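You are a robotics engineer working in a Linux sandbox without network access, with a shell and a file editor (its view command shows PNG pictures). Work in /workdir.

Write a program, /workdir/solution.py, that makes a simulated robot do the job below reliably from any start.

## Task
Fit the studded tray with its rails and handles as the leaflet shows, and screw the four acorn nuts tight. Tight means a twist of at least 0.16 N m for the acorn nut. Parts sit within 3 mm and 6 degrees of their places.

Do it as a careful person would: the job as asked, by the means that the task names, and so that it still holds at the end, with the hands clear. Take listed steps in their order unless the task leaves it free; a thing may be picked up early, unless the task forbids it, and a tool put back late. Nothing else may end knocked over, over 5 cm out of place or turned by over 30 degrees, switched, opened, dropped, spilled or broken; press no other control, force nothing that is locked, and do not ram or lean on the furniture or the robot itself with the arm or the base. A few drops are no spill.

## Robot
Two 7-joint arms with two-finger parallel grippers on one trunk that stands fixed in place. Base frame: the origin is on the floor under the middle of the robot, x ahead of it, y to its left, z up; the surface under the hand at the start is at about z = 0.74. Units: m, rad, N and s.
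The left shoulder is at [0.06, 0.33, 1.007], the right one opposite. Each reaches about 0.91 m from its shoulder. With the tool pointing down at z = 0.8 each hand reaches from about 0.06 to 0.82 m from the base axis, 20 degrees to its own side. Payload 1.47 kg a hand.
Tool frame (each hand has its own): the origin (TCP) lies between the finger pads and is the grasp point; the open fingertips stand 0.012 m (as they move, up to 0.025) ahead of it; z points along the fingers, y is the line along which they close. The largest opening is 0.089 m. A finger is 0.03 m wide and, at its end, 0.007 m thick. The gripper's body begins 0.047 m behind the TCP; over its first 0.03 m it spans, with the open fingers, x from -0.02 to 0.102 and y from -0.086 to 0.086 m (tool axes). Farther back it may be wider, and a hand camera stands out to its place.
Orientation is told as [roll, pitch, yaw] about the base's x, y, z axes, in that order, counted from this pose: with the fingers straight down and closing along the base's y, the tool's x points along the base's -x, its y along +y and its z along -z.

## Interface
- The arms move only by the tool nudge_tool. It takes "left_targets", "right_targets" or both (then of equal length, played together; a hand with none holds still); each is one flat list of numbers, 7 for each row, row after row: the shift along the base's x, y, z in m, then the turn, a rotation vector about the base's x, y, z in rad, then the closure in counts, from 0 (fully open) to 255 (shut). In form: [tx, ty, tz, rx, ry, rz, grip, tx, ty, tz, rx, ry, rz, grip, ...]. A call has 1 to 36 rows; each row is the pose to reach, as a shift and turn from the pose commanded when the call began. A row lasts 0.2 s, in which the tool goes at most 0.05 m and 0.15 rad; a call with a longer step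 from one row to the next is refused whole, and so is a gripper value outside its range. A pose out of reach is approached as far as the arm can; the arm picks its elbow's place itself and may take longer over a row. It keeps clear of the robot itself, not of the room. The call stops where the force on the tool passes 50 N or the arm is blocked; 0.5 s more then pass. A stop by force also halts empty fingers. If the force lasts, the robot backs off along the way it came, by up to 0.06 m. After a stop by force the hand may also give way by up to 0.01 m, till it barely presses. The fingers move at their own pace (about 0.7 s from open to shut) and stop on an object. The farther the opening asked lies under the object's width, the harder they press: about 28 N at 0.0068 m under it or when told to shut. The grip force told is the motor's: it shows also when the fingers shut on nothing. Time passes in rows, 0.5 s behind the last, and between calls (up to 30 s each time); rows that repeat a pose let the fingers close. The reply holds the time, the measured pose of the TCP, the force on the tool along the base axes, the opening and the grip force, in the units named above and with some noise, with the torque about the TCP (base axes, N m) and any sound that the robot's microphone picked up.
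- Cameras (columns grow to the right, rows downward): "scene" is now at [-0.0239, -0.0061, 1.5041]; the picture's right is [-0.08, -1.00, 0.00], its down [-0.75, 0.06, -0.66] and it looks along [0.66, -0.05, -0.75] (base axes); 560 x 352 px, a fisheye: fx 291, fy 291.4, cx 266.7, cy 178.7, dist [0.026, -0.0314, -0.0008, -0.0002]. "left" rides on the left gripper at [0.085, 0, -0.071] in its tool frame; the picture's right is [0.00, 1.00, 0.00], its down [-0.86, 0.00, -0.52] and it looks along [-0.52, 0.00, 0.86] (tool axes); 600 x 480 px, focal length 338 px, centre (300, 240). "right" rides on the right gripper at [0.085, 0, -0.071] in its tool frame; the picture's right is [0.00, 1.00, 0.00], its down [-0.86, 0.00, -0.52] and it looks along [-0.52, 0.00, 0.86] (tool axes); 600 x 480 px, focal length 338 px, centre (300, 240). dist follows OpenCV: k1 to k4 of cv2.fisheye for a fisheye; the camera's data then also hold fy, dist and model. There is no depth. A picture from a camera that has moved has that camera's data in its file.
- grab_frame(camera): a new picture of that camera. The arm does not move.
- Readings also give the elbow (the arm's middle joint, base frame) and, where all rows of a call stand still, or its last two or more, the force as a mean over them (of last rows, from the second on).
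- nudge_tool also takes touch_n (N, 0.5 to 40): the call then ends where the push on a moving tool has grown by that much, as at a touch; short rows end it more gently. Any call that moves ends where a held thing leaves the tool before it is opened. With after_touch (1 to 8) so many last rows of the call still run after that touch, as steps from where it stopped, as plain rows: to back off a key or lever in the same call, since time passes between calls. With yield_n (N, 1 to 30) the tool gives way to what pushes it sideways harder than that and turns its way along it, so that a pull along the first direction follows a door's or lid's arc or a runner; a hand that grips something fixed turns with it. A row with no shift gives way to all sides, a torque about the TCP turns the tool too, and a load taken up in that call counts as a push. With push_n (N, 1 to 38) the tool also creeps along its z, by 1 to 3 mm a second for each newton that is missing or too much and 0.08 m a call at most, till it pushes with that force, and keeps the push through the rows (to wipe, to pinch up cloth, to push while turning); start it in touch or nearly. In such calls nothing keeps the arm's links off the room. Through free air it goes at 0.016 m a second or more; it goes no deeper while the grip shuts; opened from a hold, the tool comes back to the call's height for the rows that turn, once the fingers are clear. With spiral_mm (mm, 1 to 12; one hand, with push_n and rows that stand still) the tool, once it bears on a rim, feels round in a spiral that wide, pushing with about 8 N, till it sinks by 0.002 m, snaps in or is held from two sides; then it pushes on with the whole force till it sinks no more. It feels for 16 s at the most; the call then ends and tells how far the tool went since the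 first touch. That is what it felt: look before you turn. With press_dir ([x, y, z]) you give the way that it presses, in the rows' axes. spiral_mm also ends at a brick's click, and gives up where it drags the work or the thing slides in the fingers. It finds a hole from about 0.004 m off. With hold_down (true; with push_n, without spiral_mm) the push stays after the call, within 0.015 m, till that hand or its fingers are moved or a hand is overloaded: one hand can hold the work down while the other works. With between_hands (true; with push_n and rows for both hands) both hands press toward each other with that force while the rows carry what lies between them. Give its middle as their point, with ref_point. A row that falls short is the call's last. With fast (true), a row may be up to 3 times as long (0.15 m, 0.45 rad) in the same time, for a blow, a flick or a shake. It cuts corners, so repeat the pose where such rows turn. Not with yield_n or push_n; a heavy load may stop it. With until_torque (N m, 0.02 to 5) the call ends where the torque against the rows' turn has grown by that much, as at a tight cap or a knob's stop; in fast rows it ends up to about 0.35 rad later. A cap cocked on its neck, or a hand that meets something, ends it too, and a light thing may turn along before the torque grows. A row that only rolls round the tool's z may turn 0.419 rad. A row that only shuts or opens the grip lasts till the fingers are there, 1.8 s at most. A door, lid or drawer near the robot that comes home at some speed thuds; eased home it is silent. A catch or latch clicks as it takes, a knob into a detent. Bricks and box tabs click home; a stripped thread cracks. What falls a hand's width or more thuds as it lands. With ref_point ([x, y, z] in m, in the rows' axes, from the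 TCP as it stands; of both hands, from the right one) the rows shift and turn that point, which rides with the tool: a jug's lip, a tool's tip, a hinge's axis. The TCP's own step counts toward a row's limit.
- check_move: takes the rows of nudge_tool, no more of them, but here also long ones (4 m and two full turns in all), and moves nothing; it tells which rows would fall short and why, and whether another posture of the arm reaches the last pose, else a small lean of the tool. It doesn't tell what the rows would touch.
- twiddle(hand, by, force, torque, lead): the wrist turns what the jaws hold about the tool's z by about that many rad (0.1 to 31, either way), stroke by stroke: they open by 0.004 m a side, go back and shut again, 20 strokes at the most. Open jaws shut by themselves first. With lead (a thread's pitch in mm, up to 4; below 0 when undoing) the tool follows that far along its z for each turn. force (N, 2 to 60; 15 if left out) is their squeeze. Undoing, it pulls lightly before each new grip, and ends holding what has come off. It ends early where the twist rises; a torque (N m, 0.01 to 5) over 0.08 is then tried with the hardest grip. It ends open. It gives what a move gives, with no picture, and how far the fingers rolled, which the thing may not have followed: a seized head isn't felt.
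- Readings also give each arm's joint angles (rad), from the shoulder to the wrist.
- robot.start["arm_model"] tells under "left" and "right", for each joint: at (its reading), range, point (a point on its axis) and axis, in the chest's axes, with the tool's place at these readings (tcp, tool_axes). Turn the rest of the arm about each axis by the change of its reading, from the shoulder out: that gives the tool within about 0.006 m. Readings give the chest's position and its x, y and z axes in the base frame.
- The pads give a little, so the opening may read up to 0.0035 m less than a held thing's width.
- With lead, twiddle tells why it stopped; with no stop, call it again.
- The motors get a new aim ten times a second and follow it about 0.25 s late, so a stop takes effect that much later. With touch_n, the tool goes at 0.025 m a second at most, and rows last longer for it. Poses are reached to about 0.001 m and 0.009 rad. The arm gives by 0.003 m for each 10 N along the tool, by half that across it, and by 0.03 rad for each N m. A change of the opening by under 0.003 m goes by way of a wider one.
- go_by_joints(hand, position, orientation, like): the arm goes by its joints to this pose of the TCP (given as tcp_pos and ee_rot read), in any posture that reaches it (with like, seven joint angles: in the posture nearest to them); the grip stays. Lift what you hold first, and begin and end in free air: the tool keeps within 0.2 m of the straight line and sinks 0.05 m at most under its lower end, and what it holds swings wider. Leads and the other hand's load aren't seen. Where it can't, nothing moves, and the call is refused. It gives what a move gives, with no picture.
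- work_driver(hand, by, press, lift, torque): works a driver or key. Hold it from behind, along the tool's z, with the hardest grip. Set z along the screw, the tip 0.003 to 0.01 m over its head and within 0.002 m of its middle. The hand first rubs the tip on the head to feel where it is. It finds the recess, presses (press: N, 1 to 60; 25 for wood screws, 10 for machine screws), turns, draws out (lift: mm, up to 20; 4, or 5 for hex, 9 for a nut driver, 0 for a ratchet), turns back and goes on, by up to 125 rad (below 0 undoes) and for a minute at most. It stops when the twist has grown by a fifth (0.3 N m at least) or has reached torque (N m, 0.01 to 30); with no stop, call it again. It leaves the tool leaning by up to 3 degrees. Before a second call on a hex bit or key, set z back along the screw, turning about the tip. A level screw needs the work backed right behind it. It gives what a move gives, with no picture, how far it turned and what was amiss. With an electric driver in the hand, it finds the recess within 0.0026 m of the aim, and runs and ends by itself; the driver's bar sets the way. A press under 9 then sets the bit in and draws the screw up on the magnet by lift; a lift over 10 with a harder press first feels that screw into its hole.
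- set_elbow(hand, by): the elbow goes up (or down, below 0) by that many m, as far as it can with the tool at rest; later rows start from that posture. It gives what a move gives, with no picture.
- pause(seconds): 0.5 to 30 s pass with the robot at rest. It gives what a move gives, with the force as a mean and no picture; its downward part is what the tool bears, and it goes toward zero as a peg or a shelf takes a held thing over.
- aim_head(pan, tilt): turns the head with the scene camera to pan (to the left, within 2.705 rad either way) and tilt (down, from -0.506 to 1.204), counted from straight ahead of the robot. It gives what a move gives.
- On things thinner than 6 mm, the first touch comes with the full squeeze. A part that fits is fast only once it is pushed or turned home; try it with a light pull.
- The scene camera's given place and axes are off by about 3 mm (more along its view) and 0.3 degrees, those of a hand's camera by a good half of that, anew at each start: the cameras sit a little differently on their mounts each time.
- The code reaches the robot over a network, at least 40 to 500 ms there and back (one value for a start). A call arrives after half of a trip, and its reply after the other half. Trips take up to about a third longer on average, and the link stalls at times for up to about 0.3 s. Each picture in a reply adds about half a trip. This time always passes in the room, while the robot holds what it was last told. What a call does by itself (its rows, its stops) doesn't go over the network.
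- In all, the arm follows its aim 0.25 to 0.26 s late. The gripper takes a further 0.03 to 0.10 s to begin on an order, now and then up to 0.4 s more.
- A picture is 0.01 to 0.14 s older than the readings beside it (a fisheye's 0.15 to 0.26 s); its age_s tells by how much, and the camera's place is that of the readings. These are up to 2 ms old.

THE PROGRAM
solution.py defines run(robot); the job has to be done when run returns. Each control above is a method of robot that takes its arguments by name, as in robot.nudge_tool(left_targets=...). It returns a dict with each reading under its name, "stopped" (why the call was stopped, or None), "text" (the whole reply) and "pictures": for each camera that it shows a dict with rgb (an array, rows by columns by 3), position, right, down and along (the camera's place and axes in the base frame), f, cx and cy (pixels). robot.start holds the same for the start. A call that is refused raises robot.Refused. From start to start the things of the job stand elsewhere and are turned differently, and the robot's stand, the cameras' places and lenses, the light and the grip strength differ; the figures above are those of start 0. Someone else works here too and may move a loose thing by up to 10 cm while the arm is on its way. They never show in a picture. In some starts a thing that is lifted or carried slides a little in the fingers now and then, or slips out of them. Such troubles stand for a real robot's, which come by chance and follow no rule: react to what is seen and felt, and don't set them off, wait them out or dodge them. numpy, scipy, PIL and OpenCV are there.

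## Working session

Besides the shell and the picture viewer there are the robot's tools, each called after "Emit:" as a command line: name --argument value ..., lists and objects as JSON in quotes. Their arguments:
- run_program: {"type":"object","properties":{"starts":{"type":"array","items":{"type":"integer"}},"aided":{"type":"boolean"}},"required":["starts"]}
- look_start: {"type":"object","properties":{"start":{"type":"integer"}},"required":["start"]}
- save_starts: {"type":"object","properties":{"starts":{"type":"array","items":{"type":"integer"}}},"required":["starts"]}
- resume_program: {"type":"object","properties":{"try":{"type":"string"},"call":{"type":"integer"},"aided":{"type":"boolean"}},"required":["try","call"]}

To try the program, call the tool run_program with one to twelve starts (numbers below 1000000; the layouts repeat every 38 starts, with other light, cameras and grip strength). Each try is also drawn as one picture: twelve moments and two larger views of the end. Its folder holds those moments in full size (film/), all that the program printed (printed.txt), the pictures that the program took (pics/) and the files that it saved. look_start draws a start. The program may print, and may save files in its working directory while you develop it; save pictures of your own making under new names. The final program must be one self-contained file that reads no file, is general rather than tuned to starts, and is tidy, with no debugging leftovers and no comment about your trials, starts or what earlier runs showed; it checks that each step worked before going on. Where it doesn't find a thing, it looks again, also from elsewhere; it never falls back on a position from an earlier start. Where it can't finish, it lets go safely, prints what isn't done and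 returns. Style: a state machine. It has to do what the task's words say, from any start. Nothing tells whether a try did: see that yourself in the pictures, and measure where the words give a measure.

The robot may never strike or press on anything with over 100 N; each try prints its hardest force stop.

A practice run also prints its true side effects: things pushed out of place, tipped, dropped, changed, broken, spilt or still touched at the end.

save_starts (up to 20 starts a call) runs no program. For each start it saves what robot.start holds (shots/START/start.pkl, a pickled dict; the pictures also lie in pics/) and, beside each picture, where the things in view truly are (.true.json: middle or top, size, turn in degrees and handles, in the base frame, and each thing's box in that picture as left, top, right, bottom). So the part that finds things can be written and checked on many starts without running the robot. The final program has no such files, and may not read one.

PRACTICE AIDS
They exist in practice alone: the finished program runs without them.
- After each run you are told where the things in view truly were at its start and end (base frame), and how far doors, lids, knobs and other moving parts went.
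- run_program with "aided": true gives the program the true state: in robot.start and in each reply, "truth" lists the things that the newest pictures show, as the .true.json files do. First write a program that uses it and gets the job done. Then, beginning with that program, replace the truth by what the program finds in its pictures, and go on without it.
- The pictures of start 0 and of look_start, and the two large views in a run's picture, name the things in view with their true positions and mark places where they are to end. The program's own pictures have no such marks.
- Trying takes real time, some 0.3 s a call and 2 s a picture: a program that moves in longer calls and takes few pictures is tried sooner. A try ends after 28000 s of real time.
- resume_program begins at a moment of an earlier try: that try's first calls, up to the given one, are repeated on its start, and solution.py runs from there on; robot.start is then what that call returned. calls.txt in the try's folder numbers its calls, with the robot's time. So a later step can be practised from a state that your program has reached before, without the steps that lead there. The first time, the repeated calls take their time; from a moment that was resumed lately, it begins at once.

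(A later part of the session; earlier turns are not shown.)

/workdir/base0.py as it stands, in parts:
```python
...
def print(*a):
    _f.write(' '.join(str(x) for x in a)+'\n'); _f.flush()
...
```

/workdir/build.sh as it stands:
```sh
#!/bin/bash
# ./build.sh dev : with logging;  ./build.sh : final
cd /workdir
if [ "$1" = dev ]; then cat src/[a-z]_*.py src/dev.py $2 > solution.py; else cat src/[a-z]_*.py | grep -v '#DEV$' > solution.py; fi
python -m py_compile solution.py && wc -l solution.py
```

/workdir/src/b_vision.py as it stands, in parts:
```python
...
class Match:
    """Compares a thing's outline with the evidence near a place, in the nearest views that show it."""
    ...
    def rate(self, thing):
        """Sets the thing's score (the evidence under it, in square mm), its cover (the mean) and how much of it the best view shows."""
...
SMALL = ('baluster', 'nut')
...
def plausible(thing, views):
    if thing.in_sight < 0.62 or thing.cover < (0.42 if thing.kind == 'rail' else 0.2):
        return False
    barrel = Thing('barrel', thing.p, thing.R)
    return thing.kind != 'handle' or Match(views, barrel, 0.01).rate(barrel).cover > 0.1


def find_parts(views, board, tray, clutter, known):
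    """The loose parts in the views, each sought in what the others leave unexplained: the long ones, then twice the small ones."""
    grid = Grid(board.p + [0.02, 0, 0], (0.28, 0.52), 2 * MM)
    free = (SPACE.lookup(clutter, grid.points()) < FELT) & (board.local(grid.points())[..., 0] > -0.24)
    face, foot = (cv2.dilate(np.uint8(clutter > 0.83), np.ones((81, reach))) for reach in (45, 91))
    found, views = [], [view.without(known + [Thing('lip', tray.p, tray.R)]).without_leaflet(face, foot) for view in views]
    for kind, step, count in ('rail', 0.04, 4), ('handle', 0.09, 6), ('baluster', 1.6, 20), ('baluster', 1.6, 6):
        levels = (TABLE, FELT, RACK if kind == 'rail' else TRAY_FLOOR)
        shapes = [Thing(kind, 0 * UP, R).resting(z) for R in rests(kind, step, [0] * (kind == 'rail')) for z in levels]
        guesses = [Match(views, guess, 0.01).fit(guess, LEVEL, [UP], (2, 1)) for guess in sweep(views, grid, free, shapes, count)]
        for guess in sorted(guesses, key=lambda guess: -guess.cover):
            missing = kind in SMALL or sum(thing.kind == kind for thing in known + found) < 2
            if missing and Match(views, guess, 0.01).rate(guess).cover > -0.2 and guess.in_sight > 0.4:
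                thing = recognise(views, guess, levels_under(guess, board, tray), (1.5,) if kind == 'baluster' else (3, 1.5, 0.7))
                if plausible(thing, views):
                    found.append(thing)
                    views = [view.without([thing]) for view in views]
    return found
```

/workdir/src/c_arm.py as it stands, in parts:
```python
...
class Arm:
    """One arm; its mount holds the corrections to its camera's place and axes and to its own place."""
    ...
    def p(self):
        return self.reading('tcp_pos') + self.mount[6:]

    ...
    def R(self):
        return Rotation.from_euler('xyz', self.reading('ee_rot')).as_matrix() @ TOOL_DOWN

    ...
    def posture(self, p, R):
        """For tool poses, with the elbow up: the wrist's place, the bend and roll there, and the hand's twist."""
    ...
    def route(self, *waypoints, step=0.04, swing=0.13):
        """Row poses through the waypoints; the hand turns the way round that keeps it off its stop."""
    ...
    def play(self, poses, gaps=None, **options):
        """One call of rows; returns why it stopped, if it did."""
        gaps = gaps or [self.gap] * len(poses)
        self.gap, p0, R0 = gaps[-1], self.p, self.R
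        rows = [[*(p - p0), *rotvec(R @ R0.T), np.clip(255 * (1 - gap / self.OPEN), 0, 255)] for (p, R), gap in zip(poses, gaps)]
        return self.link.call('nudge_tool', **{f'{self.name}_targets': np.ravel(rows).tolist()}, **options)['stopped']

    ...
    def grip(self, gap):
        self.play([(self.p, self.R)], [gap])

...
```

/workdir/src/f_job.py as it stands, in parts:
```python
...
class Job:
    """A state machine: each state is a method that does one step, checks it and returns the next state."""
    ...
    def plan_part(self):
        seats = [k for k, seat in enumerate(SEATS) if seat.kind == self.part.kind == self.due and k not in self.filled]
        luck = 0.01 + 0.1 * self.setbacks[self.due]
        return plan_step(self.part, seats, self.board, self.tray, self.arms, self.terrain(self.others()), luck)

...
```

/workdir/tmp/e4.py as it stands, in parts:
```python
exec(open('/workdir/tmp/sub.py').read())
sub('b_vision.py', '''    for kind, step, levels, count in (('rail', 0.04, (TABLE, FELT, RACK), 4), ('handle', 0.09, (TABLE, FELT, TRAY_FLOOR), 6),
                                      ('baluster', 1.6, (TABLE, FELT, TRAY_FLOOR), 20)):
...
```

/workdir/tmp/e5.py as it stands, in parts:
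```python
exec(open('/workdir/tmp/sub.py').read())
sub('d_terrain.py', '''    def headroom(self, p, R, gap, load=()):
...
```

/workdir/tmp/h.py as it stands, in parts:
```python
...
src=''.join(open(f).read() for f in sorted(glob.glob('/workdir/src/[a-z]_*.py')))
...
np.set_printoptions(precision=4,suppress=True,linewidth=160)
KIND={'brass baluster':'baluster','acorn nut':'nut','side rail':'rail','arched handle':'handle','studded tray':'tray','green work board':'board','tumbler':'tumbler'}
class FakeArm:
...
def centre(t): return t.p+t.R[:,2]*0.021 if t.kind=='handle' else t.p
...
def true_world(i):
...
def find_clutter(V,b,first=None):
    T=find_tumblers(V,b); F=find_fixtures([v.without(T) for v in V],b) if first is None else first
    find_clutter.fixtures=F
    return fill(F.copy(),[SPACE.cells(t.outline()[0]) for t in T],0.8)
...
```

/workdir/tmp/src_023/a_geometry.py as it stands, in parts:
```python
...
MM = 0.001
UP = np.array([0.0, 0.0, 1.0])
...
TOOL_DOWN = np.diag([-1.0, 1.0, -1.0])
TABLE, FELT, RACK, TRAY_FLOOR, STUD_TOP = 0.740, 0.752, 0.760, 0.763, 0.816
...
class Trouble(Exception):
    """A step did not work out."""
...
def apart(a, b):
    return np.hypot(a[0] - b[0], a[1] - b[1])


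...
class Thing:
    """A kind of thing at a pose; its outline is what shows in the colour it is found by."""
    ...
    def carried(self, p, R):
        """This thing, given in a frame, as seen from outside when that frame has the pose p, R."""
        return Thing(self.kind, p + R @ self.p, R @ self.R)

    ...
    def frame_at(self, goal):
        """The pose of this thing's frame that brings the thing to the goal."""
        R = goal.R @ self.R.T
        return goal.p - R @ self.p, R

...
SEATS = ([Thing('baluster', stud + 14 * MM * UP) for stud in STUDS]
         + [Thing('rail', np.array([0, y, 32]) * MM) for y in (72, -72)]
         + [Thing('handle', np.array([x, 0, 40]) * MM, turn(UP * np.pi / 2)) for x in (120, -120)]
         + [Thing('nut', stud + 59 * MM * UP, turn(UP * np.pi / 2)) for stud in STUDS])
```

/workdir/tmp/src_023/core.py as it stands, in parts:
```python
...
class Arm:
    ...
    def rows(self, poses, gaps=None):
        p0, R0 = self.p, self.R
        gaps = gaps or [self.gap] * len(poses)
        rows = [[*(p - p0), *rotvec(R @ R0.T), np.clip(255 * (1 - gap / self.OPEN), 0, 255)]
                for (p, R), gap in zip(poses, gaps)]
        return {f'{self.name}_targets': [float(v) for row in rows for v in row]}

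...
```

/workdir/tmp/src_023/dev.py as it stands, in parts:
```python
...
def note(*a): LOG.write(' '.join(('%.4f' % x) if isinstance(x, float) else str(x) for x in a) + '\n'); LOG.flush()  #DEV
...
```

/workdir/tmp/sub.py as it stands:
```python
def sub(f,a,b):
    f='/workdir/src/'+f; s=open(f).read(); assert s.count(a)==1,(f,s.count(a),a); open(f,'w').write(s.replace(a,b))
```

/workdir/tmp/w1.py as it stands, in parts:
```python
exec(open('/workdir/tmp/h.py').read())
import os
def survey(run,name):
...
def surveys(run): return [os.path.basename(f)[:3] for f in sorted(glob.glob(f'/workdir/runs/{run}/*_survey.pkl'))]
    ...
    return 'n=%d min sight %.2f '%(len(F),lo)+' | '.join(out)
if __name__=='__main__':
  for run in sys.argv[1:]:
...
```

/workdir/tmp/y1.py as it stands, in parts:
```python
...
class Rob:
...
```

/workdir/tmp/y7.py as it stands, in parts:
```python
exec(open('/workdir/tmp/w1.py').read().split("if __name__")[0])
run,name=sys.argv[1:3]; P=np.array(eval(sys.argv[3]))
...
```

View /workdir/tmp/v.png

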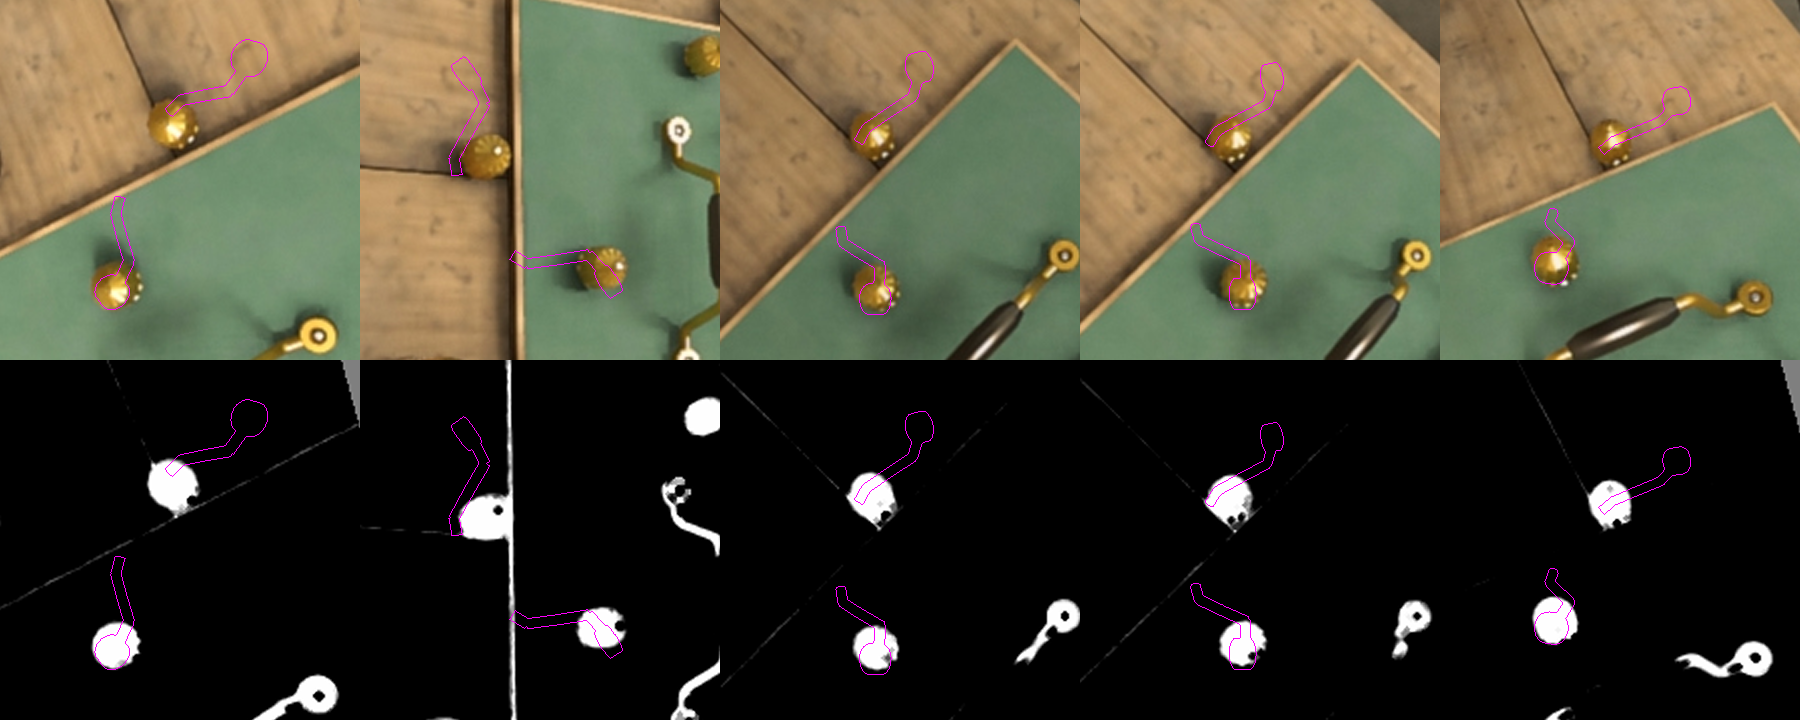

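```bash
cd /workdir; export OMP_NUM_THREADS=1; cat > tmp/y9.py <<'EOF'
exec(open('/workdir/tmp/w1.py').read().split("if __name__")[0].replace("exec(open('/workdir/tmp/h.py').read())","exec(open('/workdir/tmp/h.py').read().replace(\"exec(compile(src\",\"src=src.replace(\\\", ('baluster', 1.6, 20), ('baluster', 1.6, 6)\\\",'').replace('for thing in known + found) < 2','for thing in known + found) < 2+(kind==\\\"handle\\\")*4'); exec(compile(src\"))"))
_p=plausible
for run in sys.argv[1:]:
  V,b,*_=survey(run,'001'); find_clutter(V,b); FX=find_clutter.fixtures
  for name in surveys(run)[:2]:
    V,b,tr,known,truth=survey(run,name); out=[]
    def plausible(t,v):
        if t.kind!='handle': return _p(t,v)
        B=Thing('barrel',t.p,t.R); c=Match(v,B,0.01).rate(B).cover
        ok=any(x['name']=='arched handle' and apart(x['centre'],centre(t))<0.012 for x in truth)
        if ok or t.cover>0: out.append('%s %.2f/%.2f%s'%('T' if ok else 'false',t.cover,c,'' if t.in_sight>0.62 else ' hid'))
        return ok
    find_parts(V,b,tr,find_clutter(V,b,FX),known); print(run[2:],name,' | '.join(out),flush=True)
EOF
(python tmp/y9.py $(ls -d runs/021* | xargs -n1 basename) > tmp/o2.txt 2>&1 &); python tmp/y9.py $(ls -d runs/023* | grep -v start58 | xargs -n1 basename); sleep 20; cat tmp/o2.txt
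```

```text
3_start11 001 T 0.62/0.84 | T 0.47/0.72 | false 0.29/-0.52 | false 0.42/-0.65 | false 0.30/-0.62
3_start11 028 T 0.64/0.80 | false 0.33/-0.40 | T 0.49/0.72 | false 0.38/-0.44 | false 0.34/-0.60
3_start16 001 T 0.69/0.77 | T 0.54/0.72
3_start16 004 T 0.63/0.70 | T 0.64/0.72 | false 0.05/-0.86
3_start18 001 T 0.72/0.64 | T 0.62/0.57
3_start18 043 false 0.22/-0.57 hid | false 0.13/-0.92 | false 0.23/-0.56
3_start21 001 T 0.69/0.73 | T 0.58/0.65
3_start24 001 T 0.63/0.69 | T 0.59/0.71
3_start24 028 T 0.64/0.72 | T 0.63/0.73
3_start25 001 T 0.62/0.64 | T 0.52/0.67 | false 0.01/-0.62
3_start3 001 T 0.56/0.79 | T 0.56/0.70
3_start3 054 
3_start44 001 T 0.29/0.66 | T 0.34/0.58 | false 0.12/-0.49
3_start44 002 T 0.31/0.61 | T 0.27/0.57 | false 0.01/0.50 | false 0.12/-0.56
3_start50 001 T 0.41/0.79 | T 0.52/0.72
3_start50 002 T 0.45/0.81 | T 0.51/0.72 | false 0.20/-0.69 hid
3_start7 001 T 0.64/0.75 | T 0.57/0.67
3_start7 008 T 0.59/0.73 | T 0.57/0.69 | false 0.16/-0.65
3_start74 001 T 0.57/0.70 | T 0.57/0.51 | false 0.12/-0.76
3_start74 017 T 0.64/0.70 | T 0.63/0.51 | false 0.21/-0.50
1_start44 001 T 0.26/0.68 | T 0.33/0.58 | false 0.10/-0.46
1_start44 002 T 0.29/0.61 | T 0.28/0.57 | false 0.01/0.49 | false 0.12/-0.56
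1_start46 001 T 0.63/0.87 | T 0.62/0.66 | false 0.35/-0.74 | false 0.46/-0.70
1_start46 002 T 0.58/0.86 | T 0.55/0.63
1_start47 001 T 0.43/0.72 | T 0.42/0.59 | false 0.31/-0.61 | false 0.31/-0.57
1_start48 001 T 0.64/0.75 | T 0.68/0.85 | false 0.07/-0.76
1_start48 017 T 0.77/0.86 | T 0.66/0.69
1_start50 001 T 0.42/0.80 | T 0.52/0.72
1_start50 002 T 0.46/0.82 | T 0.52/0.74 | false 0.13/-0.66 hid
1_start52 001 T 0.53/0.66 | T 0.34/0.60 | false 0.07/-0.73 | false 0.20/-0.63 | false 0.19/-0.52
1_start52 002 T 0.48/0.68 | T 0.38/0.62 | false 0.16/-0.69 | false 0.28/-0.68
1_start53 001 T 0.49/0.64 | T 0.51/0.52 | false 0.20/-0.73 | false 0.02/-0.85
1_start53 002 T 0.51/0.65 | T 0.55/0.54 | false 0.13/-0.54 | false 0.05/-0.72
1_start57 001 T 0.52/0.66 | T 0.56/0.69 | false 0.15/-0.16 hid | false 0.19/-0.70 | false 0.40/-0.93
1_start57 017 T 0.65/0.69 | T 0.59/0.69 | false 0.07/-0.55 hid | false 0.18/-0.70 | false 0.24/-0.98
1_start58 001 T 0.47/0.55 | T 0.29/0.59 | false 0.04/-0.68
1_start58 020 T 0.46/0.59 | T 0.44/0.58
1_start64 001 T 0.60/0.65 | T 0.60/0.62 | false 0.16/-0.98
```

```bash
cd /workdir; export OMP_NUM_THREADS=1; cat > tmp/e6.py <<'EOF'
exec(open('/workdir/tmp/sub.py').read())
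sub('b_vision.py', '''        levels = (TABLE, FELT, RACK if kind == 'rail' else TRAY_FLOOR)
''', '''        levels = (TABLE, FELT, TRAY_FLOOR) if kind in SMALL else (TABLE, FELT, RACK, 0.772, 0.786)
''')
sub('b_vision.py', "thing.cover < (0.42 if thing.kind == 'rail' else 0.2):", "thing.cover < {'rail': 0.42, 'handle': 0.12}.get(thing.kind, 0.2):")
sub('b_vision.py', "Match(views, barrel, 0.01).rate(barrel).cover > 0.1", "Match(views, barrel, 0.01).rate(barrel).cover > 0.25")
EOF
python tmp/e6.py; cat > tmp/x5.py <<'EOF'

DROPS = collections.Counter(); QUOTA = {'baluster': 0, 'rail': 5, 'handle': 4, 'nut': 4}; JOB = [None]; ARMED = [False]
PATIENCE = 22
_carry, _follow, _choose, _recover = Job.carry, Arm.follow, Job.choose, Job.recover
LAST = [None]; MISSES = [0]
def carry(self):
    JOB[0] = self; kind = self.held.kind; n = sum(SEATS[k].kind == kind for k in self.filled)
    limit = QUOTA[kind] if n or kind == 'nut' else QUOTA[kind] // 2
    ARMED[0] = DROPS[kind] < limit and self.plan.goal.thing is not self.plan.source and (self.plan.goal.seat is not None or np.random.rand() < 0.5)
    try: return _carry(self)
    finally: ARMED[0] = False
def follow(self, poses):
    if not ARMED[0] or apart(poses[-1][0], self.p) < 0.03: return _follow(self, poses)
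    ARMED[0] = False; job = JOB[0]; DROPS[job.held.kind] += 1; MISSES[0] = 0
    high = [k for k, (p, _) in enumerate(poses) if p[2] > job.plan.grip.held.frame_at(job.plan.source)[0][2] + 0.04] or [len(poses) - 1]
    k = np.random.choice(high[:14]); part = job.held.carried(*poses[k])
    if k > 12: _follow(self, poses[:k - 6]); poses, k = poses[k - 6:], 6
    lead = self.route(poses[0], step=0.048, swing=0.145); rows = lead + (poses + poses[-1:] * 3)[1:k + 3]; n = len(lead) + k - 1
    gap = self.gap; self.play(rows, [gap] * n + [self.width + 0.012] * (len(rows) - n))
    self.play([(self.p, self.R)] * 5); self.grip(gap)
    note('DROP', job.held.kind, 'row', k, 'of', len(poses), 'at', part.p, 'board', job.board.p, 'width', self.width)
    if self.holding: raise Trouble('DROP did not drop')
    raise Trouble('dropped')
def choose(self):
    if self.due == 'nut' and DROPS['nut'] >= QUOTA['nut'] and not self.stale and any(p.kind == 'nut' for p in self.loose): note('TEST OVER', len(self.loose)); return self.finish
    try: return _choose(self)
    except Trouble:
        MISSES[0] += 1
        if MISSES[0] > 3: note('GIVEN UP'); return self.finish
        raise
Job.carry, Arm.follow, Job.choose = carry, follow, choose
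EOF
./build.sh dev tmp/x5.py; (python tmp/w1.py 023_start11:001,028 023_start44:001,025 021_start58:001,020,038 021_start46:001 > tmp/o2.txt 2>&1 &) ; python tmp/t8.py "[36,12,11,22]"; sleep 100; cat tmp/o2.txt
```

```text
1605 solution.py
36 9s r0:rp0.40  r0:rr-0.5>22:l  n90:lp-0.90>12:l^  n135:rp-2.25>90:lp0.90>12:l^  n0:l^  n0:r^
12 8s r0:lp0.20  n134:rp2.55>134:rp2.10>52:lp0.75>0:l^  n0:r^  n0:r^  n0:r^
11 7s n134:rp1.80>90:rp-0.75>12:l^  n0:l^  n0:l^  n0:r^
22 8s b90:rp1.20^  b90:lp1.20^  r0:rr-0.3>22:r  r0:rr0.5>22:r  n90:lp1.20>0:l^  n0:r^  n0:r^  n0:rp0.15>0:lp0.15^
023_start11 001 17s n=12 min sight 0.80 WRONG nut t90 c0.87 for acorn nut t0
023_start11 028 23s n=6 min sight 0.91 WRONG nut t52 c0.88 for acorn nut t134
023_start44 001 20s n=12 min sight 1.00 WRONG nut t0 c0.87 for acorn nut t135
023_start44 025 36s n=6 min sight 1.00 MISSED side rail [0.807, 0.045, 0.749] t47
021_start58 001 24s n=12 min sight 1.00 
```

```bash
cd /workdir; export OMP_NUM_THREADS=1; cat > tmp/y10.py <<'EOF'
exec(open('/workdir/tmp/y1.py').read().split('r=Rob()')[0])
Rob.set_elbow=lambda s,**k:s.s
_n=Rob.nudge_tool
def nud(s,**k):
    h='left' if 'left_targets' in k else 'right'; rows=np.reshape(k[h+'_targets'],(-1,7)); P=rows[:,:3]+s.s[h+'_tcp_pos']
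    print('   call',' '.join('%.0f,%.0f,%.0f'%tuple(p/MM) for p in P)); r=_n(s,**k); r[h+'_gripper_width']=0.089*(1-rows[-1,6]/255)+0.011; return r
Rob.nudge_tool=nud
if len(sys.argv)>1: exec(open('/workdir/tmp/x5.py').read())
for kind,filled in (('rail',4),('rail',5),('nut',8)):
    r=Rob(); j=Job(r); b,tr,parts,H=true_world(6); j.board,j.tray,j.clutter=b,tr,H; j.filled=set(range(filled))
    j.loose=[p for p in parts if p.kind in(('rail','handle','nut') if kind=='rail' else ('nut',))]
    C=sorted([p for p in j.loose if p.kind==kind and p.tilt<0.1],key=lambda p:p.p[0])
    if filled==5: j.loose.remove(C.pop(0))
    j.part=C[0]; j.plan=j.plan_part(); j.loose.remove(j.part)
    if j.plan.arm is not j.arm: j.arms.reverse()
    arm=j.arm; p,R=j.plan.grip.held.frame_at(j.plan.source)
    r.s[arm.name+'_tcp_pos']=p; r.s[arm.name+'_ee_rot']=Rotation.from_matrix(R@TOOL_DOWN).as_euler('xyz'); j.link.state=r.s; arm.gap=j.plan.grip.width-0.011
    r.s[arm.name+'_joint angles']=[0,0,0,2,0,1,-arm.side*arm.posture(p,R)[3]]
    j.held=j.plan.grip.held; print(kind,p,j.plan.goal.seat,j.plan.goal.thing.p)
    try: j.carry()
    except (AttributeError,Trouble) as e: print('  end',e)
EOF
python tmp/y10.py; python tmp/y10.py drop | grep -v call; cat tmp/o2.txt | tail -3
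```

```text
rail [0.737  0.0463 0.7828] 4 [0.5726 0.1105 0.795 ]
   call 737,46,806 737,46,806
   call 737,46,811 737,46,811 729,49,835 719,53,861 708,58,875 698,62,877 687,66,869 677,70,870 666,74,871 656,78,871 645,82,871 635,86,870 624,90,869 614,94,867 603,98,865 593,103,862 582,107,867 572,111,866 572,111,866 572,111,854 572,111,854
  end 'Rob' object has no attribute 'grab_frame'
rail [0.7741 0.055  0.7828] None [ 0.587 -0.089  0.759]
   call 774,55,806 774,55,806
   call 774,55,812 774,55,812 767,50,828 752,39,860 738,28,864 724,18,872 709,7,873 695,-3,870 680,-14,870 666,-25,870 651,-35,869 637,-46,868 622,-56,866 608,-67,863 593,-78,861 579,-88,858 579,-88,858 579,-88,831 579,-88,804 579,-88,804
nut [ 0.443 -0.217  0.786] 11 [0.4567 0.1416 0.824 ]
   call 443,-217,801 443,-217,801
   call 443,-217,805 443,-217,805 443,-207,813 444,-188,829 445,-169,845 446,-130,854 448,-91,854 449,-52,854 450,-33,864 451,-13,874 452,6,886 452,25,898 454,64,898 455,103,898 457,142,893 457,142,893 457,142,865 457,142,865
  end 'Rob' object has no attribute 'grab_frame'
rail [0.737  0.0463 0.7828] 4 [0.5726 0.1105 0.795 ]
DROP rail row 7 of 20 at [0.6791 0.0721 0.8517] board [0.619 0.047 0.752] width 0.013000000000000005
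  end DROP did not drop
rail [0.7741 0.055  0.7828] None [ 0.587 -0.089  0.759]
DROP rail row 6 of 19 at [0.7176 0.0001 0.8547] board [0.619 0.047 0.752] width 0.013000000000000005
  end DROP did not drop
nut [ 0.443 -0.217  0.786] 10 [0.4195 0.0025 0.824 ]
DROP nut row 10 of 11 at [0.4195 0.0025 0.846 ] board [0.619 0.047 0.752] width 0.025
  end DROP did not drop
023_start44 025 36s n=6 min sight 1.00 MISSED side rail [0.807, 0.045, 0.749] t47
021_start58 001 24s n=12 min sight 1.00 
021_start58 020 21s n=9 min sight 1.00 EXTRA baluster c0.21 s0.70 (0.943 0.242)
```

```bash
cd /workdir; pkill -f w1.py; ./build.sh dev tmp/x5.py; rm -rf tmp/src_024; cp -r src tmp/src_024
```

```text
1605 solution.py
```

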